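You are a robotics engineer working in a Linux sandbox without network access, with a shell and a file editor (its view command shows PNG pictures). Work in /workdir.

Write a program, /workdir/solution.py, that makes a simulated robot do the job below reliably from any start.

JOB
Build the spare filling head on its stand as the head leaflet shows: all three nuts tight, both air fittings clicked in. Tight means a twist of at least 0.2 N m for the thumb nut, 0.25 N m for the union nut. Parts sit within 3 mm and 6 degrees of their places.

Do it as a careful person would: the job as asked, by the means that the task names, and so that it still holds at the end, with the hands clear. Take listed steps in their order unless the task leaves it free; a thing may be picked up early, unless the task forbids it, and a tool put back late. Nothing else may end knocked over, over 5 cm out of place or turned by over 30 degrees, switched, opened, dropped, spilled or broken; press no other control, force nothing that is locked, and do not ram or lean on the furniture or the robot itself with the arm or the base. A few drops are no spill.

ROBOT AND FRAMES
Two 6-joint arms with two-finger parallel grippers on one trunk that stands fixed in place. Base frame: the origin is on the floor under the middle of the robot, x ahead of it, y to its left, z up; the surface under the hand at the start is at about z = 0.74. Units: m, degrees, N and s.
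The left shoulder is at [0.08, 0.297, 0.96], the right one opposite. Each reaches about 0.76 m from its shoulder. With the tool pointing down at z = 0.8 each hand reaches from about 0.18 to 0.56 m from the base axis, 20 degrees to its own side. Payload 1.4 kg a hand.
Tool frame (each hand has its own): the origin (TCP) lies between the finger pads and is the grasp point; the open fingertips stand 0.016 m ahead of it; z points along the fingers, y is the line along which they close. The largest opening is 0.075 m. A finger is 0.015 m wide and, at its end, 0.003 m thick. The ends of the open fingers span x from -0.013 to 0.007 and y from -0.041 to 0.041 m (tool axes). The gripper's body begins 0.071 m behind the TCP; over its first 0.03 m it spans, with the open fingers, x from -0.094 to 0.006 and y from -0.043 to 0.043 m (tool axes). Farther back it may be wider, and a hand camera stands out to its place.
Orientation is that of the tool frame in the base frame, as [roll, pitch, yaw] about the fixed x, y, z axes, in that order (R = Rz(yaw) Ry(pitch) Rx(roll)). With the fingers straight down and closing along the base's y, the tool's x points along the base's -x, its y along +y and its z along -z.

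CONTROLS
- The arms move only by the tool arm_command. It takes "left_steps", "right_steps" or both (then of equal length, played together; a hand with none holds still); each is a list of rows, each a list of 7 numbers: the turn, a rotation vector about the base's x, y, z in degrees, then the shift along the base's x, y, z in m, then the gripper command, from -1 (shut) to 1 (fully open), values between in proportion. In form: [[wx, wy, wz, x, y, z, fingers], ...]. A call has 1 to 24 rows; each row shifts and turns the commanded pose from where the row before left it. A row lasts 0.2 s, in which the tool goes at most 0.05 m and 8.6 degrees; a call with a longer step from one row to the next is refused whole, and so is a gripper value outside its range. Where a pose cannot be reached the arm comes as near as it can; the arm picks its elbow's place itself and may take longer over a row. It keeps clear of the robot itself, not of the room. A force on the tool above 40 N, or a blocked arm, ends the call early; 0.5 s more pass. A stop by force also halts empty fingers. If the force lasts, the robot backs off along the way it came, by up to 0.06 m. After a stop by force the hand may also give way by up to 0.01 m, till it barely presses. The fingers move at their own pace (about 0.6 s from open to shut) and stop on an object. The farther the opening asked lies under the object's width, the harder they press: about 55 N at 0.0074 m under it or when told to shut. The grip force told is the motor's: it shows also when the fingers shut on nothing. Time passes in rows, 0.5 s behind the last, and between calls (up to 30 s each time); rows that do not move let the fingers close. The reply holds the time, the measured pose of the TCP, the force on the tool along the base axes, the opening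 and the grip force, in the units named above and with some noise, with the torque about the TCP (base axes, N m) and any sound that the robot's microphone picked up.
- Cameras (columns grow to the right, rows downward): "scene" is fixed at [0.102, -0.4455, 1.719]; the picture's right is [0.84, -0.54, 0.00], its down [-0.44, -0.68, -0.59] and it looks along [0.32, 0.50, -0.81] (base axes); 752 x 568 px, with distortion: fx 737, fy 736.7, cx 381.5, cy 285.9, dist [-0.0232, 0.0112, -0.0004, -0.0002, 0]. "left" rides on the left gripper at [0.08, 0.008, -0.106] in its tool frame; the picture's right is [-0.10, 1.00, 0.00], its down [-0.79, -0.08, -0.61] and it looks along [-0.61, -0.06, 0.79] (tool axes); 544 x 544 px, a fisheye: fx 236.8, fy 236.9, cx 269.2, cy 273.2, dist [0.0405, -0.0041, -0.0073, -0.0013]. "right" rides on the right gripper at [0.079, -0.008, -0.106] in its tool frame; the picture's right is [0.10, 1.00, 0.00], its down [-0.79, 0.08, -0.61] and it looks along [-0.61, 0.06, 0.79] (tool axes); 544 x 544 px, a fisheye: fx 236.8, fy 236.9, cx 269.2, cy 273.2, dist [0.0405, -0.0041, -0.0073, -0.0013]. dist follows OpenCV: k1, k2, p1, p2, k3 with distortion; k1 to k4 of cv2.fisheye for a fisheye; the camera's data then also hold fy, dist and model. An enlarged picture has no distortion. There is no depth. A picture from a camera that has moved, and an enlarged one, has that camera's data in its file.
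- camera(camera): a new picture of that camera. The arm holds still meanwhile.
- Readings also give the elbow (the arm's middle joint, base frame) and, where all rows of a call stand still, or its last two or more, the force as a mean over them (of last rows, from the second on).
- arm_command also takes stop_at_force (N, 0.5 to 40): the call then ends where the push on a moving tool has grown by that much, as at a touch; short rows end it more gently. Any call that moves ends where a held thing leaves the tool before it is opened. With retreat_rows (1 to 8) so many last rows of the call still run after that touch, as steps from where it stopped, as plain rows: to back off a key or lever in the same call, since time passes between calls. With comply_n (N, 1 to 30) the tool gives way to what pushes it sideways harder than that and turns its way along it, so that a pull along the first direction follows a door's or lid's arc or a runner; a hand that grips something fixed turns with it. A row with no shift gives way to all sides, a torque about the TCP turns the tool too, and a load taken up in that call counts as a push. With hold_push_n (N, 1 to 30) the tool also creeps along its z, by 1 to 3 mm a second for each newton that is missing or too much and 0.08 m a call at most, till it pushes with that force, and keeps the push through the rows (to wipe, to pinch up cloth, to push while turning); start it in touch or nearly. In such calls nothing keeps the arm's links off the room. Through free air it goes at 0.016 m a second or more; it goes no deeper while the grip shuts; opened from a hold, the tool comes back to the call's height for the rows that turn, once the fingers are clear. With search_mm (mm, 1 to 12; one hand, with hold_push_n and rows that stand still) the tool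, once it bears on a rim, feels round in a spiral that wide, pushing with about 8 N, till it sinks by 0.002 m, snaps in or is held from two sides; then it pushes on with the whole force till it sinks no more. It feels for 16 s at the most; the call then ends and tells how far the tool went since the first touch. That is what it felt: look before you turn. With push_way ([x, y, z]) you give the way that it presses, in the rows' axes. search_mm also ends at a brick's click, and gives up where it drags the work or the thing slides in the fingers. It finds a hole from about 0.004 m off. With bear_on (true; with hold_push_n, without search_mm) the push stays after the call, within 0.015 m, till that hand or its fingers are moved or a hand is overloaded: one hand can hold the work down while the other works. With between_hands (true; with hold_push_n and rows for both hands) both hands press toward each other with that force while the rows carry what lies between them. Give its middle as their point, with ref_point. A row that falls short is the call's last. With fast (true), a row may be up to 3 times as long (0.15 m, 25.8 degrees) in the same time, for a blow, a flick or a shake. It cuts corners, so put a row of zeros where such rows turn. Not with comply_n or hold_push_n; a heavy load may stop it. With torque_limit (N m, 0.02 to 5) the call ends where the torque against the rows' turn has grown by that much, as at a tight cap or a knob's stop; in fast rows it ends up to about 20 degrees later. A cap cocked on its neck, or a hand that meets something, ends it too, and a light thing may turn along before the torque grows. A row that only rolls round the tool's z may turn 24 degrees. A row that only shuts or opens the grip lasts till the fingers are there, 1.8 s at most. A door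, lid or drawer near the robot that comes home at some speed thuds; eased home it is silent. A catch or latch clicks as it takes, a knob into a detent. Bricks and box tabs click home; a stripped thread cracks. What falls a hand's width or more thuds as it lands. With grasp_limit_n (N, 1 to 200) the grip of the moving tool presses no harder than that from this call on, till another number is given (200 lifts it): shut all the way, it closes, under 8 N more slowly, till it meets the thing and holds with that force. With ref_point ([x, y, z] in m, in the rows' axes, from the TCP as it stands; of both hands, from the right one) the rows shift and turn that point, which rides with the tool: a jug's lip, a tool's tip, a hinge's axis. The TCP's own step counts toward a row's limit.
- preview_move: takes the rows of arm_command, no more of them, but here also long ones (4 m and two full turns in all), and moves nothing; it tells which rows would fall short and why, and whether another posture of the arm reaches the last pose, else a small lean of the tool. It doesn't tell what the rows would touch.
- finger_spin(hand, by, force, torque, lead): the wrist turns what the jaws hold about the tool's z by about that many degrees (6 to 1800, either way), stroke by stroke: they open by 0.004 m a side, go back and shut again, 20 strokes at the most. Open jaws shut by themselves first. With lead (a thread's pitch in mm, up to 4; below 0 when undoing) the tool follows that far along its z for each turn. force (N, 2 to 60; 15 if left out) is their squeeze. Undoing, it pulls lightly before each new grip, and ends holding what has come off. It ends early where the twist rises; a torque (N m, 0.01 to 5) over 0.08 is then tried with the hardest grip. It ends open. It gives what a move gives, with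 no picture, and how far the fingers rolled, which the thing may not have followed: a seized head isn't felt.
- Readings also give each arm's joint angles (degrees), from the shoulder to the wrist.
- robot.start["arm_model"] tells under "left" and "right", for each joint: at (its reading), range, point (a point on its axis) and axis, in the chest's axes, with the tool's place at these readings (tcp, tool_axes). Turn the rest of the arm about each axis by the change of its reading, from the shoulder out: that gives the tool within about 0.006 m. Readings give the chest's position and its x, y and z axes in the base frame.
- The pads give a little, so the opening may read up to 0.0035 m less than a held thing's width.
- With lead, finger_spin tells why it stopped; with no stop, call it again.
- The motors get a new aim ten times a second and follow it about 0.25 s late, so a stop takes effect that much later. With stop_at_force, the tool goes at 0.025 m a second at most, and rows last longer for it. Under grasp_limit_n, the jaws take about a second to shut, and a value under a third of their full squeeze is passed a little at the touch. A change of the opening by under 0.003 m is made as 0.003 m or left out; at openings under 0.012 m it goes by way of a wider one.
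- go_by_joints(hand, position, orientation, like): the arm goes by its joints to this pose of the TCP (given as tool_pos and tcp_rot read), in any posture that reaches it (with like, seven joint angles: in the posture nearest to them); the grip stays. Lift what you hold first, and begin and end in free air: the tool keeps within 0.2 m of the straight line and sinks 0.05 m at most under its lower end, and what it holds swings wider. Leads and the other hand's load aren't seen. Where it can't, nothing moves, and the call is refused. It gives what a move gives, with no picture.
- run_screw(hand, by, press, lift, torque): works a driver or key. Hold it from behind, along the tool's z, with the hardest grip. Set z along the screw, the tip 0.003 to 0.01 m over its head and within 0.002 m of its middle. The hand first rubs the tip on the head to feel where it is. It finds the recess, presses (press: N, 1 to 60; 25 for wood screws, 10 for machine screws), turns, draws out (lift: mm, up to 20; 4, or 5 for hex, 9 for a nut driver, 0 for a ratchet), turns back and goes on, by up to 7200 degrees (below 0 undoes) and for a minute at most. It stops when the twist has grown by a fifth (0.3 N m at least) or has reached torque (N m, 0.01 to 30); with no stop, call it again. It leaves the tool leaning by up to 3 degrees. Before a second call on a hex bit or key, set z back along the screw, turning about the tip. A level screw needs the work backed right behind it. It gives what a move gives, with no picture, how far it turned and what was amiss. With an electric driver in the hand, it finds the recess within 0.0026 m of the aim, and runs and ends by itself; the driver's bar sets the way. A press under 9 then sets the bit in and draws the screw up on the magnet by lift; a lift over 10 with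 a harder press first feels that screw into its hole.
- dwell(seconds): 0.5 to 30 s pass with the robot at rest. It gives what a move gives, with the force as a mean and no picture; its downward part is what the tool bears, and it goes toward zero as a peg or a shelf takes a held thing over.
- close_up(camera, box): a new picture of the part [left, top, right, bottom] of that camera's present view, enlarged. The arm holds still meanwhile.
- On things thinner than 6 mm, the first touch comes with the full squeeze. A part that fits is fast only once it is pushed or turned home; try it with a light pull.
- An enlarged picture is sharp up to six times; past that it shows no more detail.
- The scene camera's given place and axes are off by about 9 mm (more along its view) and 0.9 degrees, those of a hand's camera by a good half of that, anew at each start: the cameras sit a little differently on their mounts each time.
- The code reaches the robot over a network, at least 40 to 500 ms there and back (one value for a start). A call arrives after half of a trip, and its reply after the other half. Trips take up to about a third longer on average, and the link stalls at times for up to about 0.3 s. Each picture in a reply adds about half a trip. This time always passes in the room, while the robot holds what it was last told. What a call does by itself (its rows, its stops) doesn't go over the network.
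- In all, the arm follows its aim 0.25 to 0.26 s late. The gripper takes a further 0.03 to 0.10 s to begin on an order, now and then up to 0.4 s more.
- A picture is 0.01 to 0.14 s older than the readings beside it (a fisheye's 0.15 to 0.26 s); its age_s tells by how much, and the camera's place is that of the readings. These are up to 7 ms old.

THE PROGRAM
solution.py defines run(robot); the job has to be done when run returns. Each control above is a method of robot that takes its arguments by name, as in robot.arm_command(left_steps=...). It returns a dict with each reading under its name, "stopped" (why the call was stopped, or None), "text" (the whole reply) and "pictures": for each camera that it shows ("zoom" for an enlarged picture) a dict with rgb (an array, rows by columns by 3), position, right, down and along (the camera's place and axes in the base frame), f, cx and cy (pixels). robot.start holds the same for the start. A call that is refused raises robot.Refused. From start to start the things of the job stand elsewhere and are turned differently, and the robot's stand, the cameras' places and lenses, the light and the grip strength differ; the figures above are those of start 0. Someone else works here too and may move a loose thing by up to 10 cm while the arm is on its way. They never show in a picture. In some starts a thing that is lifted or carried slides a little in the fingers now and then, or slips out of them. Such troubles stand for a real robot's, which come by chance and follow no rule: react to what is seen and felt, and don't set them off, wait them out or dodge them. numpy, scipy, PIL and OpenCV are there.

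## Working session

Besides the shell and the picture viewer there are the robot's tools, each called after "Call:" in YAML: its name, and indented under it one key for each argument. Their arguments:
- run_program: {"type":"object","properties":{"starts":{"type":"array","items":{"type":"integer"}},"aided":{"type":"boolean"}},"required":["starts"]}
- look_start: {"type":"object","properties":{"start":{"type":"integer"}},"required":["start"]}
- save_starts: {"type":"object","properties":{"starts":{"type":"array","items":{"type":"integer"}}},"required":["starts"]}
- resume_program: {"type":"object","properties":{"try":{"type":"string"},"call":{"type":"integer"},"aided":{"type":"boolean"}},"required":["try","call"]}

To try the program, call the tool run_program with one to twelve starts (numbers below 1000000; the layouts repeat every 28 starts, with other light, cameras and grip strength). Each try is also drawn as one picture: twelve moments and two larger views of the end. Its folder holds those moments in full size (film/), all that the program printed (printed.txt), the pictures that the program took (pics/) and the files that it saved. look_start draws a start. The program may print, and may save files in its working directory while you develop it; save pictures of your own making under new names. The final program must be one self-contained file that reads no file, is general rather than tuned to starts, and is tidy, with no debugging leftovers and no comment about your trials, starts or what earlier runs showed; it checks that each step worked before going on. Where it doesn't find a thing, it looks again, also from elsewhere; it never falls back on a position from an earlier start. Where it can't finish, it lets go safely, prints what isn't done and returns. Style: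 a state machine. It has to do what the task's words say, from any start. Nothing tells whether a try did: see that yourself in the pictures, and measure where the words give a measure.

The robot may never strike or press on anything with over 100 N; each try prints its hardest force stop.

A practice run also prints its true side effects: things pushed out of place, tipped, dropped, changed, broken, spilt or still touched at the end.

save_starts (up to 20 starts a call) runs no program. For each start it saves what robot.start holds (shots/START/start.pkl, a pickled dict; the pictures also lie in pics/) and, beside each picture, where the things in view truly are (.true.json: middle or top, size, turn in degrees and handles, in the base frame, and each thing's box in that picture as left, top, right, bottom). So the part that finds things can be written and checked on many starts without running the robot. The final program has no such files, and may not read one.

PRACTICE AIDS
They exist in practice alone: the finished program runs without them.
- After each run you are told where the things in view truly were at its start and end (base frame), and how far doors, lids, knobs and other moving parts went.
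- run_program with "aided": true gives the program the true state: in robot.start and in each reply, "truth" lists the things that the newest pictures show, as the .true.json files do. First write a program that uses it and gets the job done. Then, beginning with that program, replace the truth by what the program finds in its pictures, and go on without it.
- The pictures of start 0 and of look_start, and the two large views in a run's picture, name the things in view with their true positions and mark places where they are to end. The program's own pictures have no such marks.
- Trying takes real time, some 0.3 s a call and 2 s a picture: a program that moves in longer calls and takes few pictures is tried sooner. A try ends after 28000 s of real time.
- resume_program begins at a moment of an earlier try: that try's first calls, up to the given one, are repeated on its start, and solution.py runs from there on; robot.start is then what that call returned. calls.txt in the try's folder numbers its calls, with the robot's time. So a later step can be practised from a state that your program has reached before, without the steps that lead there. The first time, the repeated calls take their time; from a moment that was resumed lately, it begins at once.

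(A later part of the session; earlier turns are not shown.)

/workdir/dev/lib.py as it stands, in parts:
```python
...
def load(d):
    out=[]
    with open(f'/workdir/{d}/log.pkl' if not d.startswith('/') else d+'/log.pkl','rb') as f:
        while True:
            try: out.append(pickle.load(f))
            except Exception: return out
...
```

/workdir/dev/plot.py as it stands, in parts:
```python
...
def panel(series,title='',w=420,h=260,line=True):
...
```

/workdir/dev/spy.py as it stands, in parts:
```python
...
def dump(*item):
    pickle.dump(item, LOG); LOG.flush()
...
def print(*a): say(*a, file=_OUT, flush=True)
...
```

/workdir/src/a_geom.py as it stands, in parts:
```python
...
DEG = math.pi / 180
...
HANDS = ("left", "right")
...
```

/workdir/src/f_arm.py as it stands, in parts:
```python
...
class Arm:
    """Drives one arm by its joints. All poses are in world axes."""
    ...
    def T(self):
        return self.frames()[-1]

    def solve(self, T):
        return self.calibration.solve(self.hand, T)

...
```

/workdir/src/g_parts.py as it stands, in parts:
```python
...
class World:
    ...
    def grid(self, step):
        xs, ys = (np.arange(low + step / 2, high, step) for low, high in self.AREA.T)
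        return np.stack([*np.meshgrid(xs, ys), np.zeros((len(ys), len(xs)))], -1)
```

Call:
run_program:
  starts: [0,4,5,7,8,9,11,12,13,15,16,18]
  aided: true

```text
start 0: the program ran to its end; ended at 193 s after 144 calls; force stops 0; side effects: none; picture: runs/012_start0/film.png
truly, at the start (base frame, m): drip dish middle [0.557, -0.096, 0.749], turned 171.0 degrees; buffer middle [0.402, 0.273, 0.746], turned -84.0 degrees; buffer middle [0.493, 0.273, 0.746], turned 1.0 degrees; carrier plate middle [0.313, 0.089, 0.748], turned -92.0 degrees; valve body middle [0.429, -0.318, 0.779], turned 57.0 degrees; nozzle liner middle [0.53, 0.497, 0.791], turned -167.0 degrees; valve stem middle [0.285, 0.477, 0.789], turned -171.0 degrees; valve spring middle [0.448, -0.021, 0.753], turned -109.0 degrees; valve gasket middle [0.355, -0.17, 0.75], turned -90.0 degrees; air cylinder middle [0.547, -0.222, 0.764], turned 103.0 degrees; cap gripper middle [0.585, 0.17, 0.78], turned -110.0 degrees; photo eye middle [0.382, 0.212, 0.763], turned -123.0 degrees; thumb nut middle [0.42, 0.085, 0.75], turned -170.0 degrees; thumb nut middle [0.436, 0.173, 0.75], turned -118.0 degrees; union nut middle [0.621, -0.345, 0.757], turned -31.0 degrees; blue air fitting middle [0.431, 0.22, 0.748], turned -166.0 degrees
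truly, at the end (base frame, m): drip dish middle [0.557, -0.096, 0.749], turned 171.0 degrees; buffer middle [0.402, 0.273, 0.746], turned -84.0 degrees; buffer middle [0.493, 0.273, 0.746], turned 1.0 degrees; carrier plate middle [0.313, 0.089, 0.748], turned -92.0 degrees; valve body middle [0.429, -0.318, 0.779], turned 57.0 degrees; nozzle liner middle [0.53, 0.497, 0.791], turned -167.0 degrees; valve stem middle [0.285, 0.477, 0.789], turned -171.0 degrees; valve spring middle [0.448, -0.021, 0.753], turned -109.0 degrees; valve gasket middle [0.355, -0.17, 0.75], turned -90.0 degrees; air cylinder middle [0.547, -0.222, 0.764], turned 103.0 degrees; cap gripper middle [0.585, 0.17, 0.78], turned -110.0 degrees; photo eye middle [0.382, 0.212, 0.763], turned -123.0 degrees; thumb nut middle [0.42, 0.085, 0.75], turned -170.0 degrees; thumb nut middle [0.436, 0.173, 0.75], turned -118.0 degrees; union nut middle [0.621, -0.345, 0.757], turned -31.0 degrees; blue air fitting middle [0.431, 0.22, 0.748], turned -166.0 degrees

start 4: the program ran to its end; ended at 220 s after 141 calls; force stops 0; side effects: none; picture: runs/012_start4/film.png
truly, at the start (base frame, m): drip dish middle [0.296, -0.165, 0.749], turned 57.0 degrees; buffer middle [0.35, 0.645, 0.746], turned 171.0 degrees; buffer middle [0.368, 0.335, 0.746], turned -130.0 degrees; carrier plate middle [0.25, 0.292, 0.748], turned -90.0 degrees; valve body middle [0.372, 0.175, 0.779], turned 92.0 degrees; nozzle liner middle [0.486, 0.302, 0.799], turned -42.0 degrees; valve stem middle [0.431, 0.427, 0.789], turned -67.0 degrees; valve spring middle [0.511, -0.052, 0.753], turned 157.0 degrees; valve gasket middle [0.305, -0.02, 0.75], turned -90.0 degrees; air cylinder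 middle [0.641, -0.074, 0.764], turned -49.0 degrees; cap gripper middle [0.501, 0.655, 0.78], turned -23.0 degrees; photo eye middle [0.584, 0.396, 0.763], turned -21.0 degrees; thumb nut middle [0.543, 0.174, 0.75], turned 69.0 degrees; thumb nut middle [0.251, 0.064, 0.75], turned -113.0 degrees; union nut middle [0.466, 0.073, 0.757], turned -161.0 degrees; blue air fitting middle [0.533, 0.434, 0.748], turned -96.0 degrees
truly, at the end (base frame, m): drip dish middle [0.296, -0.165, 0.749], turned 57.0 degrees; buffer middle [0.35, 0.645, 0.746], turned 171.0 degrees; buffer middle [0.368, 0.335, 0.746], turned -130.0 degrees; carrier plate middle [0.25, 0.292, 0.748], turned -90.0 degrees; valve body middle [0.372, 0.175, 0.779], turned 92.0 degrees; nozzle liner middle [0.486, 0.302, 0.799], turned -42.0 degrees; valve stem middle [0.431, 0.427, 0.789], turned -67.0 degrees; valve spring middle [0.511, -0.052, 0.753], turned 157.0 degrees; valve gasket middle [0.305, -0.02, 0.75], turned -90.0 degrees; air cylinder middle [0.641, -0.074, 0.764], turned -49.0 degrees; cap gripper middle [0.501, 0.655, 0.78], turned -23.0 degrees; photo eye middle [0.584, 0.396, 0.763], turned -21.0 degrees; thumb nut middle [0.543, 0.174, 0.75], turned 69.0 degrees; thumb nut middle [0.251, 0.064, 0.75], turned -113.0 degrees; union nut middle [0.466, 0.073, 0.757], turned -161.0 degrees; blue air fitting middle [0.533, 0.434, 0.748], turned -96.0 degrees

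start 5: the program ran to its end; ended at 216 s after 142 calls; force stops 0; side effects: none; picture: runs/012_start5/film.png
truly, at the start (base frame, m): drip dish middle [0.755, -0.233, 0.749], turned -78.0 degrees; buffer middle [0.398, 0.483, 0.746], turned 99.0 degrees; buffer middle [0.44, -0.147, 0.746], turned -40.0 degrees; carrier plate middle [0.297, 0.119, 0.748], turned 88.0 degrees; valve body middle [0.518, -0.063, 0.779], turned 124.0 degrees; nozzle liner middle [0.717, 0.499, 0.791], turned -65.0 degrees; valve stem middle [0.363, 0.295, 0.789], turned -54.0 degrees; valve spring middle [0.447, -0.228, 0.753], turned 75.0 degrees; valve gasket middle [0.355, -0.17, 0.75], turned -90.0 degrees; air cylinder middle [0.369, -0.267, 0.764], turned -114.0 degrees; cap gripper middle [0.43, 0.17, 0.78], turned -6.0 degrees; photo eye middle [0.541, 0.485, 0.763], turned -175.0 degrees; thumb nut middle [0.442, 0.094, 0.75], turned -120.0 degrees; thumb nut middle [0.534, -0.295, 0.75], turned -35.0 degrees; union nut middle [0.395, 0.004, 0.757], turned -58.0 degrees; blue air fitting middle [0.62, 0.443, 0.748], turned 125.0 degrees
truly, at the end (base frame, m): drip dish middle [0.755, -0.233, 0.749], turned -78.0 degrees; buffer middle [0.398, 0.483, 0.746], turned 99.0 degrees; buffer middle [0.44, -0.147, 0.746], turned -40.0 degrees; carrier plate middle [0.297, 0.119, 0.748], turned 88.0 degrees; valve body middle [0.518, -0.063, 0.779], turned 124.0 degrees; nozzle liner middle [0.717, 0.499, 0.791], turned -65.0 degrees; valve stem middle [0.363, 0.295, 0.789], turned -54.0 degrees; valve spring middle [0.447, -0.228, 0.753], turned 75.0 degrees; valve gasket middle [0.355, -0.17, 0.75], turned -90.0 degrees; air cylinder middle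 [0.369, -0.267, 0.764], turned -114.0 degrees; cap gripper middle [0.43, 0.17, 0.78], turned -6.0 degrees; photo eye middle [0.541, 0.485, 0.763], turned -175.0 degrees; thumb nut middle [0.442, 0.094, 0.75], turned -120.0 degrees; thumb nut middle [0.534, -0.295, 0.75], turned -35.0 degrees; union nut middle [0.395, 0.004, 0.757], turned -58.0 degrees; blue air fitting middle [0.62, 0.443, 0.748], turned 125.0 degrees

start 7: the program ran to its end; ended at 228 s after 143 calls; force stops 0; side effects: none; picture: runs/012_start7/film.png
truly, at the start (base frame, m): drip dish middle [0.476, -0.222, 0.749], turned 39.0 degrees; buffer middle [0.345, 0.453, 0.746], turned 12.0 degrees; buffer middle [0.368, 0.134, 0.746], turned 177.0 degrees; carrier plate middle [0.267, 0.088, 0.748], turned -97.0 degrees; valve body middle [0.594, -0.263, 0.779], turned -75.0 degrees; nozzle liner middle [0.456, 0.426, 0.791], turned 126.0 degrees; valve stem middle [0.29, 0.426, 0.789], turned -73.0 degrees; valve spring middle [0.395, 0.002, 0.753], turned -57.0 degrees; valve gasket middle [0.305, -0.22, 0.75], turned -90.0 degrees; air cylinder middle [0.514, -0.397, 0.764], turned -88.0 degrees; cap gripper middle [0.56, 0.209, 0.78], turned 18.0 degrees; photo eye middle [0.403, 0.179, 0.763], turned 158.0 degrees; thumb nut middle [0.402, 0.08, 0.75], turned -105.0 degrees; thumb nut middle [0.549, 0.004, 0.75], turned -163.0 degrees; union nut middle [0.287, -0.13, 0.757], turned -142.0 degrees; blue air fitting middle [0.421, 0.305, 0.755], turned -56.0 degrees
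truly, at the end (base frame, m): drip dish middle [0.476, -0.222, 0.749], turned 39.0 degrees; buffer middle [0.345, 0.453, 0.746], turned 12.0 degrees; buffer middle [0.368, 0.134, 0.746], turned 177.0 degrees; carrier plate middle [0.267, 0.088, 0.748], turned -97.0 degrees; valve body middle [0.594, -0.263, 0.779], turned -75.0 degrees; nozzle liner middle [0.456, 0.426, 0.791], turned 126.0 degrees; valve stem middle [0.29, 0.426, 0.789], turned -73.0 degrees; valve spring middle [0.395, 0.002, 0.753], turned -57.0 degrees; valve gasket middle [0.305, -0.22, 0.75], turned -90.0 degrees; air cylinder middle [0.514, -0.397, 0.764], turned -88.0 degrees; cap gripper middle [0.56, 0.209, 0.78], turned 18.0 degrees; photo eye middle [0.403, 0.179, 0.763], turned 158.0 degrees; thumb nut middle [0.402, 0.08, 0.75], turned -105.0 degrees; thumb nut middle [0.549, 0.004, 0.75], turned -163.0 degrees; union nut middle [0.287, -0.13, 0.757], turned -142.0 degrees; blue air fitting middle [0.421, 0.305, 0.755], turned -56.0 degrees

start 8: the program ran to its end; ended at 229 s after 142 calls; force stops 0; side effects: none; picture: runs/012_start8/film.png
truly, at the start (base frame, m): drip dish middle [0.463, -0.292, 0.749], turned 163.0 degrees; buffer middle [0.371, 0.473, 0.746], turned 81.0 degrees; buffer middle [0.399, -0.099, 0.746], turned 70.0 degrees; carrier plate middle [0.302, 0.119, 0.748], turned -92.0 degrees; valve body middle [0.549, -0.183, 0.779], turned 84.0 degrees; nozzle liner middle [0.483, 0.192, 0.799], turned 51.0 degrees; valve stem middle [0.298, 0.322, 0.789], turned 29.0 degrees; valve spring middle [0.47, -0.102, 0.753], turned 79.0 degrees; valve gasket middle [0.352, -0.174, 0.75], turned -100.0 degrees; air cylinder middle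 [0.375, -0.269, 0.764], turned -3.0 degrees; cap gripper middle [0.387, 0.134, 0.78], turned -145.0 degrees; photo eye middle [0.349, 0.514, 0.763], turned -149.0 degrees; thumb nut middle [0.472, -0.031, 0.75], turned 54.0 degrees; thumb nut middle [0.501, 0.268, 0.75], turned 119.0 degrees; union nut middle [0.569, -0.078, 0.757], turned 165.0 degrees; blue air fitting middle [0.647, 0.374, 0.748], turned 80.0 degrees
truly, at the end (base frame, m): drip dish middle [0.463, -0.292, 0.749], turned 163.0 degrees; buffer middle [0.371, 0.473, 0.746], turned 81.0 degrees; buffer middle [0.399, -0.099, 0.746], turned 70.0 degrees; carrier plate middle [0.302, 0.119, 0.748], turned -92.0 degrees; valve body middle [0.549, -0.183, 0.779], turned 84.0 degrees; nozzle liner middle [0.483, 0.192, 0.799], turned 51.0 degrees; valve stem middle [0.298, 0.322, 0.789], turned 29.0 degrees; valve spring middle [0.47, -0.102, 0.753], turned 79.0 degrees; valve gasket middle [0.352, -0.174, 0.75], turned -100.0 degrees; air cylinder middle [0.375, -0.269, 0.764], turned -3.0 degrees; cap gripper middle [0.387, 0.134, 0.78], turned -145.0 degrees; photo eye middle [0.349, 0.514, 0.763], turned -149.0 degrees; thumb nut middle [0.472, -0.031, 0.75], turned 54.0 degrees; thumb nut middle [0.501, 0.268, 0.75], turned 119.0 degrees; union nut middle [0.569, -0.078, 0.757], turned 165.0 degrees; blue air fitting middle [0.647, 0.374, 0.748], turned 80.0 degrees

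start 9: the program ran to its end; ended at 226 s after 142 calls; force stops 0; side effects: none; picture: runs/012_start9/film.png
truly, at the start (base frame, m): drip dish middle [0.453, -0.392, 0.749], turned -146.0 degrees; buffer middle [0.589, -0.069, 0.746], turned 4.0 degrees; buffer middle [0.296, 0.407, 0.746], turned -114.0 degrees; carrier plate middle [0.309, 0.013, 0.748], turned -83.0 degrees; valve body middle [0.649, -0.417, 0.779], turned -33.0 degrees; nozzle liner middle [0.521, 0.015, 0.799], turned 143.0 degrees; valve stem middle [0.603, 0.149, 0.789], turned -118.0 degrees; valve spring middle [0.592, -0.167, 0.753], turned -70.0 degrees; valve gasket middle [0.355, -0.27, 0.75], turned -90.0 degrees; air cylinder middle [0.562, -0.325, 0.764], turned -2.0 degrees; cap gripper middle [0.325, 0.286, 0.78], turned -70.0 degrees; photo eye middle [0.456, 0.063, 0.763], turned 158.0 degrees; thumb nut middle [0.412, 0.185, 0.75], turned 156.0 degrees; thumb nut middle [0.526, 0.171, 0.75], turned 9.0 degrees; union nut middle [0.508, -0.234, 0.757], turned -72.0 degrees; blue air fitting middle [0.416, 0.127, 0.748], turned -103.0 degrees
truly, at the end (base frame, m): drip dish middle [0.453, -0.392, 0.749], turned -146.0 degrees; buffer middle [0.589, -0.069, 0.746], turned 4.0 degrees; buffer middle [0.296, 0.407, 0.746], turned -114.0 degrees; carrier plate middle [0.309, 0.013, 0.748], turned -83.0 degrees; valve body middle [0.649, -0.417, 0.779], turned -33.0 degrees; nozzle liner middle [0.521, 0.015, 0.799], turned 143.0 degrees; valve stem middle [0.603, 0.149, 0.789], turned -118.0 degrees; valve spring middle [0.592, -0.167, 0.753], turned -70.0 degrees; valve gasket middle [0.355, -0.27, 0.75], turned -90.0 degrees; air cylinder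 middle [0.562, -0.325, 0.764], turned -2.0 degrees; cap gripper middle [0.325, 0.286, 0.78], turned -70.0 degrees; photo eye middle [0.456, 0.063, 0.763], turned 158.0 degrees; thumb nut middle [0.412, 0.185, 0.75], turned 156.0 degrees; thumb nut middle [0.526, 0.171, 0.75], turned 9.0 degrees; union nut middle [0.508, -0.234, 0.757], turned -72.0 degrees; blue air fitting middle [0.416, 0.127, 0.748], turned -103.0 degrees

start 11: the program ran to its end; ended at 233 s after 142 calls; force stops 0; side effects: none; picture: runs/012_start11/film.png
truly, at the start (base frame, m): drip dish middle [0.645, -0.246, 0.749], turned 165.0 degrees; buffer middle [0.312, 0.401, 0.746], turned -99.0 degrees; buffer middle [0.407, 0.085, 0.746], turned 167.0 degrees; carrier plate middle [0.326, 0.165, 0.748], turned -85.0 degrees; valve body middle [0.406, -0.279, 0.779], turned -50.0 degrees; nozzle liner middle [0.606, 0.116, 0.76], turned 65.0 degrees; valve stem middle [0.332, 0.335, 0.789], turned 102.0 degrees; valve spring middle [0.463, 0.005, 0.753], turned 161.0 degrees; valve gasket middle [0.355, -0.12, 0.75], turned -90.0 degrees; air cylinder middle [0.593, -0.156, 0.764], turned -132.0 degrees; cap gripper middle [0.415, 0.266, 0.78], turned 165.0 degrees; photo eye middle [0.338, 0.538, 0.763], turned 115.0 degrees; thumb nut middle [0.371, -0.002, 0.75], turned 94.0 degrees; thumb nut middle [0.32, -0.216, 0.75], turned -98.0 degrees; union nut middle [0.499, -0.106, 0.757], turned -121.0 degrees; blue air fitting middle [0.506, 0.233, 0.756], turned -110.0 degrees
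truly, at the end (base frame, m): drip dish middle [0.645, -0.246, 0.749], turned 165.0 degrees; buffer middle [0.312, 0.401, 0.746], turned -99.0 degrees; buffer middle [0.407, 0.085, 0.746], turned 167.0 degrees; carrier plate middle [0.326, 0.165, 0.748], turned -85.0 degrees; valve body middle [0.406, -0.279, 0.779], turned -50.0 degrees; nozzle liner middle [0.606, 0.116, 0.76], turned 65.0 degrees; valve stem middle [0.332, 0.335, 0.789], turned 102.0 degrees; valve spring middle [0.463, 0.005, 0.753], turned 161.0 degrees; valve gasket middle [0.355, -0.12, 0.75], turned -90.0 degrees; air cylinder middle [0.593, -0.156, 0.764], turned -132.0 degrees; cap gripper middle [0.415, 0.266, 0.78], turned 165.0 degrees; photo eye middle [0.338, 0.538, 0.763], turned 115.0 degrees; thumb nut middle [0.371, -0.002, 0.75], turned 94.0 degrees; thumb nut middle [0.32, -0.216, 0.75], turned -98.0 degrees; union nut middle [0.499, -0.106, 0.757], turned -121.0 degrees; blue air fitting middle [0.506, 0.233, 0.756], turned -110.0 degrees

start 12: the program ran to its end; ended at 207 s after 142 calls; force stops 0; side effects: none; picture: runs/012_start12/film.png
truly, at the start (base frame, m): drip dish middle [0.463, -0.23, 0.749], turned -42.0 degrees; buffer middle [0.362, 0.074, 0.746], turned 56.0 degrees; buffer middle [0.252, 0.43, 0.746], turned 84.0 degrees; carrier plate middle [0.248, 0.159, 0.748], turned -92.0 degrees; valve body middle [0.512, -0.067, 0.779], turned 45.0 degrees; nozzle liner middle [0.326, 0.137, 0.764], turned -120.0 degrees; valve stem middle [0.393, 0.255, 0.789], turned 86.0 degrees; valve spring middle [0.605, -0.24, 0.753], turned -129.0 degrees; valve gasket middle [0.302, -0.17, 0.75], turned -97.0 degrees; air cylinder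 middle [0.552, 0.125, 0.764], turned -95.0 degrees; cap gripper middle [0.651, 0.446, 0.78], turned 59.0 degrees; photo eye middle [0.523, 0.246, 0.763], turned 0.0 degrees; thumb nut middle [0.277, -0.019, 0.75], turned 110.0 degrees; thumb nut middle [0.371, -0.158, 0.75], turned 135.0 degrees; union nut middle [0.4, -0.042, 0.757], turned -98.0 degrees; blue air fitting middle [0.454, 0.093, 0.756], turned 11.0 degrees
truly, at the end (base frame, m): drip dish middle [0.463, -0.23, 0.749], turned -42.0 degrees; buffer middle [0.362, 0.074, 0.746], turned 56.0 degrees; buffer middle [0.252, 0.43, 0.746], turned 84.0 degrees; carrier plate middle [0.248, 0.159, 0.748], turned -92.0 degrees; valve body middle [0.512, -0.067, 0.779], turned 45.0 degrees; nozzle liner middle [0.326, 0.137, 0.764], turned -120.0 degrees; valve stem middle [0.393, 0.255, 0.789], turned 86.0 degrees; valve spring middle [0.605, -0.24, 0.753], turned -129.0 degrees; valve gasket middle [0.302, -0.17, 0.75], turned -97.0 degrees; air cylinder middle [0.552, 0.125, 0.764], turned -95.0 degrees; cap gripper middle [0.651, 0.446, 0.78], turned 59.0 degrees; photo eye middle [0.523, 0.246, 0.763], turned 0.0 degrees; thumb nut middle [0.277, -0.019, 0.75], turned 110.0 degrees; thumb nut middle [0.371, -0.158, 0.75], turned 135.0 degrees; union nut middle [0.4, -0.042, 0.757], turned -98.0 degrees; blue air fitting middle [0.454, 0.093, 0.756], turned 11.0 degrees

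start 13: the program ran to its end; ended at 214 s after 142 calls; force stops 0; side effects: none; picture: runs/012_start13/film.png
truly, at the start (base frame, m): drip dish middle [0.649, -0.155, 0.749], turned -127.0 degrees; buffer middle [0.305, 0.487, 0.746], turned 79.0 degrees; buffer middle [0.605, 0.225, 0.746], turned -111.0 degrees; carrier plate middle [0.316, 0.245, 0.748], turned -94.0 degrees; valve body middle [0.538, 0.029, 0.779], turned -161.0 degrees; nozzle liner middle [0.661, 0.518, 0.791], turned -88.0 degrees; valve stem middle [0.412, 0.263, 0.789], turned 19.0 degrees; valve spring middle [0.587, 0.172, 0.753], turned -70.0 degrees; valve gasket middle [0.356, -0.066, 0.75], turned -96.0 degrees; air cylinder middle [0.414, 0.13, 0.764], turned -29.0 degrees; cap gripper middle [0.588, 0.38, 0.78], turned -109.0 degrees; photo eye middle [0.393, 0.313, 0.763], turned 158.0 degrees; thumb nut middle [0.538, -0.056, 0.75], turned -121.0 degrees; thumb nut middle [0.421, -0.165, 0.75], turned 150.0 degrees; union nut middle [0.404, 0.036, 0.757], turned 131.0 degrees; blue air fitting middle [0.512, 0.198, 0.756], turned -176.0 degrees
truly, at the end (base frame, m): drip dish middle [0.649, -0.155, 0.749], turned -127.0 degrees; buffer middle [0.305, 0.487, 0.746], turned 79.0 degrees; buffer middle [0.605, 0.225, 0.746], turned -111.0 degrees; carrier plate middle [0.316, 0.245, 0.748], turned -94.0 degrees; valve body middle [0.538, 0.029, 0.779], turned -161.0 degrees; nozzle liner middle [0.661, 0.518, 0.791], turned -88.0 degrees; valve stem middle [0.412, 0.263, 0.789], turned 19.0 degrees; valve spring middle [0.587, 0.172, 0.753], turned -70.0 degrees; valve gasket middle [0.356, -0.066, 0.75], turned -96.0 degrees; air cylinder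 middle [0.414, 0.13, 0.764], turned -29.0 degrees; cap gripper middle [0.588, 0.38, 0.78], turned -109.0 degrees; photo eye middle [0.393, 0.313, 0.763], turned 158.0 degrees; thumb nut middle [0.538, -0.056, 0.75], turned -121.0 degrees; thumb nut middle [0.421, -0.165, 0.75], turned 150.0 degrees; union nut middle [0.404, 0.036, 0.757], turned 131.0 degrees; blue air fitting middle [0.512, 0.198, 0.756], turned -176.0 degrees

start 15: the program ran to its end; ended at 203 s after 142 calls; force stops 0; side effects: none; picture: runs/012_start15/film.png
truly, at the start (base frame, m): drip dish middle [0.641, -0.338, 0.749], turned 154.0 degrees; buffer middle [0.433, 0.028, 0.746], turned 112.0 degrees; buffer middle [0.406, 0.171, 0.746], turned -17.0 degrees; carrier plate middle [0.352, 0.004, 0.748], turned -95.0 degrees; valve body middle [0.569, -0.15, 0.779], turned 151.0 degrees; nozzle liner middle [0.541, 0.189, 0.774], turned -172.0 degrees; valve stem middle [0.314, 0.171, 0.789], turned 8.0 degrees; valve spring middle [0.712, -0.242, 0.753], turned 46.0 degrees; valve gasket middle [0.355, -0.27, 0.75], turned -90.0 degrees; air cylinder middle [0.47, -0.279, 0.764], turned -117.0 degrees; cap gripper middle [0.582, 0.032, 0.78], turned 100.0 degrees; photo eye middle [0.598, 0.257, 0.763], turned -69.0 degrees; thumb nut middle [0.569, -0.226, 0.75], turned 160.0 degrees; thumb nut middle [0.46, -0.129, 0.75], turned 60.0 degrees; union nut middle [0.431, -0.362, 0.757], turned -172.0 degrees; blue air fitting middle [0.488, 0.395, 0.748], turned 75.0 degrees
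truly, at the end (base frame, m): drip dish middle [0.641, -0.338, 0.749], turned 154.0 degrees; buffer middle [0.433, 0.028, 0.746], turned 112.0 degrees; buffer middle [0.406, 0.171, 0.746], turned -17.0 degrees; carrier plate middle [0.352, 0.004, 0.748], turned -95.0 degrees; valve body middle [0.569, -0.15, 0.779], turned 151.0 degrees; nozzle liner middle [0.541, 0.189, 0.774], turned -172.0 degrees; valve stem middle [0.314, 0.171, 0.789], turned 8.0 degrees; valve spring middle [0.712, -0.242, 0.753], turned 46.0 degrees; valve gasket middle [0.355, -0.27, 0.75], turned -90.0 degrees; air cylinder middle [0.47, -0.279, 0.764], turned -117.0 degrees; cap gripper middle [0.582, 0.032, 0.78], turned 100.0 degrees; photo eye middle [0.598, 0.257, 0.763], turned -69.0 degrees; thumb nut middle [0.569, -0.226, 0.75], turned 160.0 degrees; thumb nut middle [0.46, -0.129, 0.75], turned 60.0 degrees; union nut middle [0.431, -0.362, 0.757], turned -172.0 degrees; blue air fitting middle [0.488, 0.395, 0.748], turned 75.0 degrees

start 16: the program ran to its end; ended at 227 s after 143 calls; force stops 0; side effects: none; picture: runs/012_start16/film.png
truly, at the start (base frame, m): drip dish middle [0.455, -0.296, 0.749], turned 169.0 degrees; buffer middle [0.654, 0.01, 0.746], turned 104.0 degrees; buffer middle [0.363, 0.207, 0.746], turned 176.0 degrees; carrier plate middle [0.373, -0.032, 0.748], turned 87.0 degrees; valve body middle [0.622, -0.105, 0.779], turned -97.0 degrees; nozzle liner middle [0.556, 0.063, 0.799], turned 178.0 degrees; valve stem middle [0.432, 0.146, 0.789], turned 123.0 degrees; valve spring middle [0.444, -0.158, 0.753], turned -141.0 degrees; valve gasket middle [0.401, -0.216, 0.75], turned -90.0 degrees; air cylinder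 middle [0.556, -0.266, 0.764], turned -54.0 degrees; cap gripper middle [0.354, 0.366, 0.78], turned -40.0 degrees; photo eye middle [0.341, 0.274, 0.748], turned 94.0 degrees; thumb nut middle [0.509, 0.224, 0.75], turned -43.0 degrees; thumb nut middle [0.485, -0.215, 0.75], turned -153.0 degrees; union nut middle [0.519, -0.109, 0.757], turned 28.0 degrees; blue air fitting middle [0.47, 0.034, 0.748], turned -131.0 degrees
truly, at the end (base frame, m): drip dish middle [0.455, -0.296, 0.749], turned 169.0 degrees; buffer middle [0.654, 0.01, 0.746], turned 104.0 degrees; buffer middle [0.363, 0.207, 0.746], turned 176.0 degrees; carrier plate middle [0.373, -0.032, 0.748], turned 87.0 degrees; valve body middle [0.622, -0.105, 0.779], turned -97.0 degrees; nozzle liner middle [0.556, 0.063, 0.799], turned 178.0 degrees; valve stem middle [0.432, 0.146, 0.789], turned 123.0 degrees; valve spring middle [0.444, -0.158, 0.753], turned -141.0 degrees; valve gasket middle [0.401, -0.216, 0.75], turned -90.0 degrees; air cylinder middle [0.556, -0.266, 0.764], turned -54.0 degrees; cap gripper middle [0.354, 0.366, 0.78], turned -40.0 degrees; photo eye middle [0.341, 0.274, 0.748], turned 94.0 degrees; thumb nut middle [0.509, 0.224, 0.75], turned -43.0 degrees; thumb nut middle [0.485, -0.215, 0.75], turned -153.0 degrees; union nut middle [0.519, -0.109, 0.757], turned 28.0 degrees; blue air fitting middle [0.47, 0.034, 0.748], turned -131.0 degrees

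start 18: the program ran to its end; ended at 209 s after 143 calls; force stops 0; side effects: none; picture: runs/012_start18/film.png
truly, at the start (base frame, m): drip dish middle [0.328, -0.311, 0.749], turned -129.0 degrees; buffer middle [0.391, 0.006, 0.746], turned 14.0 degrees; buffer middle [0.355, 0.46, 0.746], turned 46.0 degrees; carrier plate middle [0.316, 0.089, 0.748], turned 93.0 degrees; valve body middle [0.486, -0.153, 0.779], turned -101.0 degrees; nozzle liner middle [0.56, 0.097, 0.775], turned 93.0 degrees; valve stem middle [0.614, 0.394, 0.789], turned 149.0 degrees; valve spring middle [0.467, -0.33, 0.753], turned 15.0 degrees; valve gasket middle [0.305, -0.22, 0.75], turned -90.0 degrees; air cylinder middle [0.519, -0.25, 0.764], turned 65.0 degrees; cap gripper middle [0.392, 0.167, 0.78], turned 101.0 degrees; photo eye middle [0.434, 0.233, 0.763], turned -160.0 degrees; thumb nut middle [0.261, 0.399, 0.75], turned 180.0 degrees; thumb nut middle [0.526, -0.048, 0.75], turned -15.0 degrees; union nut middle [0.357, -0.13, 0.757], turned -161.0 degrees; blue air fitting middle [0.387, 0.067, 0.748], turned -13.0 degrees
truly, at the end (base frame, m): drip dish middle [0.328, -0.311, 0.749], turned -129.0 degrees; buffer middle [0.391, 0.006, 0.746], turned 14.0 degrees; buffer middle [0.355, 0.46, 0.746], turned 46.0 degrees; carrier plate middle [0.316, 0.089, 0.748], turned 93.0 degrees; valve body middle [0.486, -0.153, 0.779], turned -101.0 degrees; nozzle liner middle [0.56, 0.097, 0.775], turned 93.0 degrees; valve stem middle [0.614, 0.394, 0.789], turned 149.0 degrees; valve spring middle [0.467, -0.33, 0.753], turned 15.0 degrees; valve gasket middle [0.305, -0.22, 0.75], turned -90.0 degrees; air cylinder middle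 [0.519, -0.25, 0.764], turned 65.0 degrees; cap gripper middle [0.392, 0.167, 0.78], turned 101.0 degrees; photo eye middle [0.434, 0.233, 0.763], turned -160.0 degrees; thumb nut middle [0.261, 0.399, 0.75], turned 180.0 degrees; thumb nut middle [0.526, -0.048, 0.75], turned -15.0 degrees; union nut middle [0.357, -0.13, 0.757], turned -161.0 degrees; blue air fitting middle [0.387, 0.067, 0.748], turned -13.0 degrees
```

```bash
cd /workdir; grep -h -c True runs/012*/dev.txt | tr '\n' ' '; grep False runs/012*/dev.txt; tail -qn1 runs/012*/dev.txt | tr '\n' ' '
```

```text
7 7 7 7 7 7 7 7 7 7 7 7 t 192.8 2.738318942 t 232.8 2.901157755 t 206.7 2.59935494 t 214.0 2.616864997 t 202.9 2.468651818 t 226.8 2.621985594 t 209.2 2.54031864 t 219.5 2.585643477 t 215.7 2.601304433 t 228.2 2.559989652 t 228.6 2.58929847 t 225.8 2.508714725 
```

```bash
cd /workdir; cat > dev/t.py <<'E'
from lib import *
D={}
for d in sorted(glob.glob('/workdir/runs/012*')):
    D[int(d.split('start')[-1])]=[l for l in load(d) if l[0] in('pulse','glide')]
pickle.dump(D,open('/workdir/dev/fric.pkl','wb'))
P=[]
for j in range(6):
  for sh in range(3):
    ser=[];res=[];sl=[]
    for s,L in D.items():
        if s%3!=sh: continue
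        for sg in(1,-1):
            r=np.array([(l[3][j]*sg,(l[4][j]-l[2][j])*sg) for l in L if l[0]=='pulse' and l[3][j]*sg>0])/DEG
            m=r[:,1]>0.07
            if m.sum()<4: continue
            k,b=np.polyfit(*r[m].T,1); sl.append(k); res+=list((r[m,1]-k*r[m,0]-b)*math.sqrt(m.sum()/(m.sum()-2)))
            ser.append((r[:,0]-(r[m,0].mean()-r[m,1].mean()/0.8),r[:,1]))
    P.append(panel(ser,f'j{j} shape{sh} slope {np.median(sl):.2f} sd {np.std(res):.3f}',line=False,h=190))
grid(P,3,'/workdir/dev/p.png')
E
python dev/t.py
```

```text
(no output)
```

View /workdir/dev/p.png

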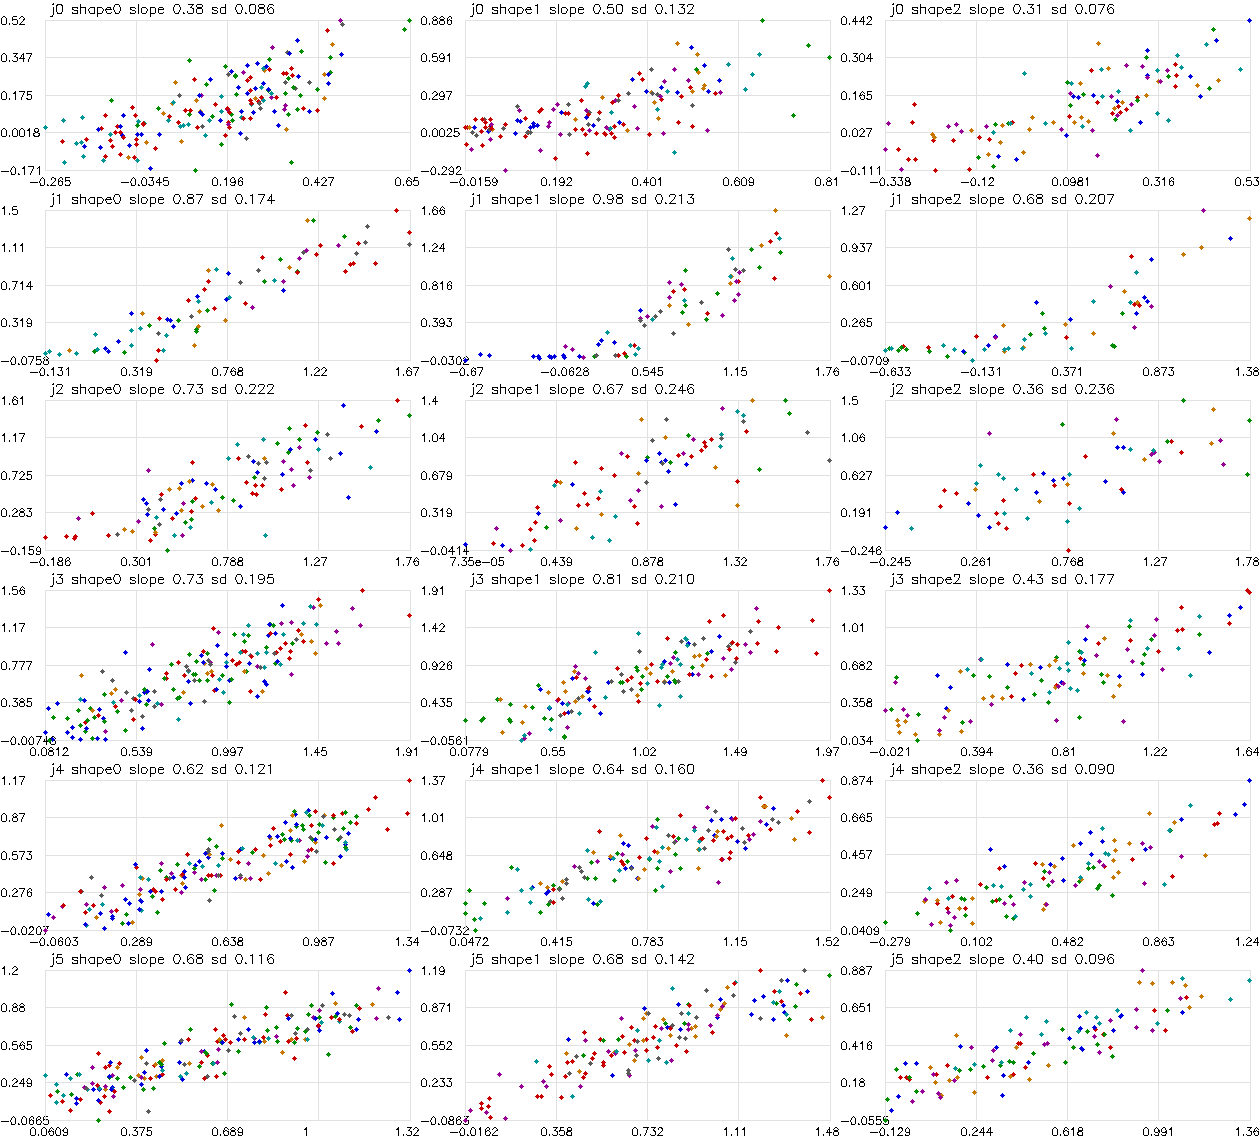

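```bash
cd /workdir; cat > dev/t.py <<'E'
from lib import *
D=pickle.load(open('/workdir/dev/fric.pkl','rb')); S=list(D)
P=[]
for j in range(6):
    X=[];Y=[];Q=[]
    for s,L in D.items():
        Lp=[l for l in L if l[0]=='pulse' and l[3][j]!=0]
        for p,l in zip(Lp,Lp[1:]):
            sg=np.sign(l[3][j]); m=(l[4][j]-l[2][j])*sg/DEG
            if m<0.06: continue
            x=np.zeros(24+3); x[S.index(s)*2+(sg>0)]=1; x[24+s%3]=abs(l[3][j])/DEG
            X.append([*x,(p[4][j]-p[2][j])*sg/DEG,np.sign(p[3][j])*sg,(l[2][j]-Lp[0][2][j])*sg/DEG]); Y.append(m); Q.append((s,sg,l[4][j]/DEG,l[2][j]/DEG))
    X,Y,Q=map(np.array,(X,Y,Q)); c=np.linalg.lstsq(X,Y,rcond=None)[0]; r=Y-X@c
    print(j,c[24:],r.std().round(3))
    if j in(3,4):
        for s in (0,9,4): P.append(panel([(Q[m,2],r[m]) for sg in(1,-1) for m in [(Q[:,0]==s)&(Q[:,1]==sg)]],f'j{j} s{s} residual vs angle',line=False,h=190))
print('glides')
for j in range(6):
    out=[];R=[];R0=[]
    for s,L in D.items():
        X=[];Y=[]
        for l in L:
            if l[0]!='glide' or l[1]!=HANDS[s%2]: continue
            last=l[3][-1]-([l[2],*l[3]][-2]); sg=np.sign(last[j]); q=l[4]
            if abs(last[j])<0.5*DEG: continue
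            lag=(l[3][-1][j]+sg*l[5][(sg>0)*1,j]-q[j]-Arm.DROOP[j])/DEG
            u,f,sl=np.cumsum(q[1:4]); g3=np.cos(sl); g2=np.cos(f-14*DEG)+0.3*g3; g1=np.sin(u)+0.7*g2
            g=[0,g1-1,g2-1,g3-.5,np.sin(q[4])*np.sin(sl),0][j]
            X.append([1,sg,g,sg*g,sg*(len(l[6])==0)]);Y.append(lag)
        X,Y=np.array(X),np.array(Y); c=np.linalg.solve(X.T@X+np.diag([0,0,.1,.1,.1]),X.T@Y); out.append(c); R+=list(Y-X@c); R0+=list(Y-X[:,:2]@np.linalg.lstsq(X[:,:2],Y,rcond=None)[0])
    print(j,'mean',np.mean(out,0),'sd',np.std(out,0),'res',np.std(R).round(2),np.std(R0).round(2))
grid(P,3,'/workdir/dev/p.png')
E
python dev/t.py
```

```text
0 [ 0.38  0.65  0.29  0.08 -0.03  0.04] 0.093
1 [ 0.91  0.87  0.62  0.03 -0.03 -0.01] 0.173
2 [ 0.78  0.75  0.33  0.08 -0.06 -0.01] 0.221
3 [ 0.71  0.75  0.45  0.04 -0.03  0.01] 0.188
4 [ 0.62  0.67  0.36 -0.02 -0.    0.01] 0.121
5 [ 0.67  0.66  0.45  0.05 -0.04 -0.02] 0.115
glides
0 mean [-0.    0.63  0.    0.    0.01] sd [0.1  0.08 0.   0.   0.07] res 0.12 0.13
1 mean [-0.15  1.47  0.05  0.7   0.08] sd [0.13 0.07 0.15 0.1  0.07] res 0.17 0.29
2 mean [-0.22  1.19  0.28  0.3   0.05] sd [0.17 0.12 0.28 0.4  0.13] res 0.22 0.24
3 mean [ 0.04  1.61 -0.27  0.39  0.06] sd [0.11 0.1  0.16 0.24 0.08] res 0.23 0.28
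4 mean [-0.02  1.15  0.41 -0.05  0.15] sd [0.1  0.19 0.22 0.32 0.17] res 0.2 0.23
5 mean [0.03 0.95 0.   0.   0.17] sd [0.09 0.11 0.   0.   0.09] res 0.21 0.22
```

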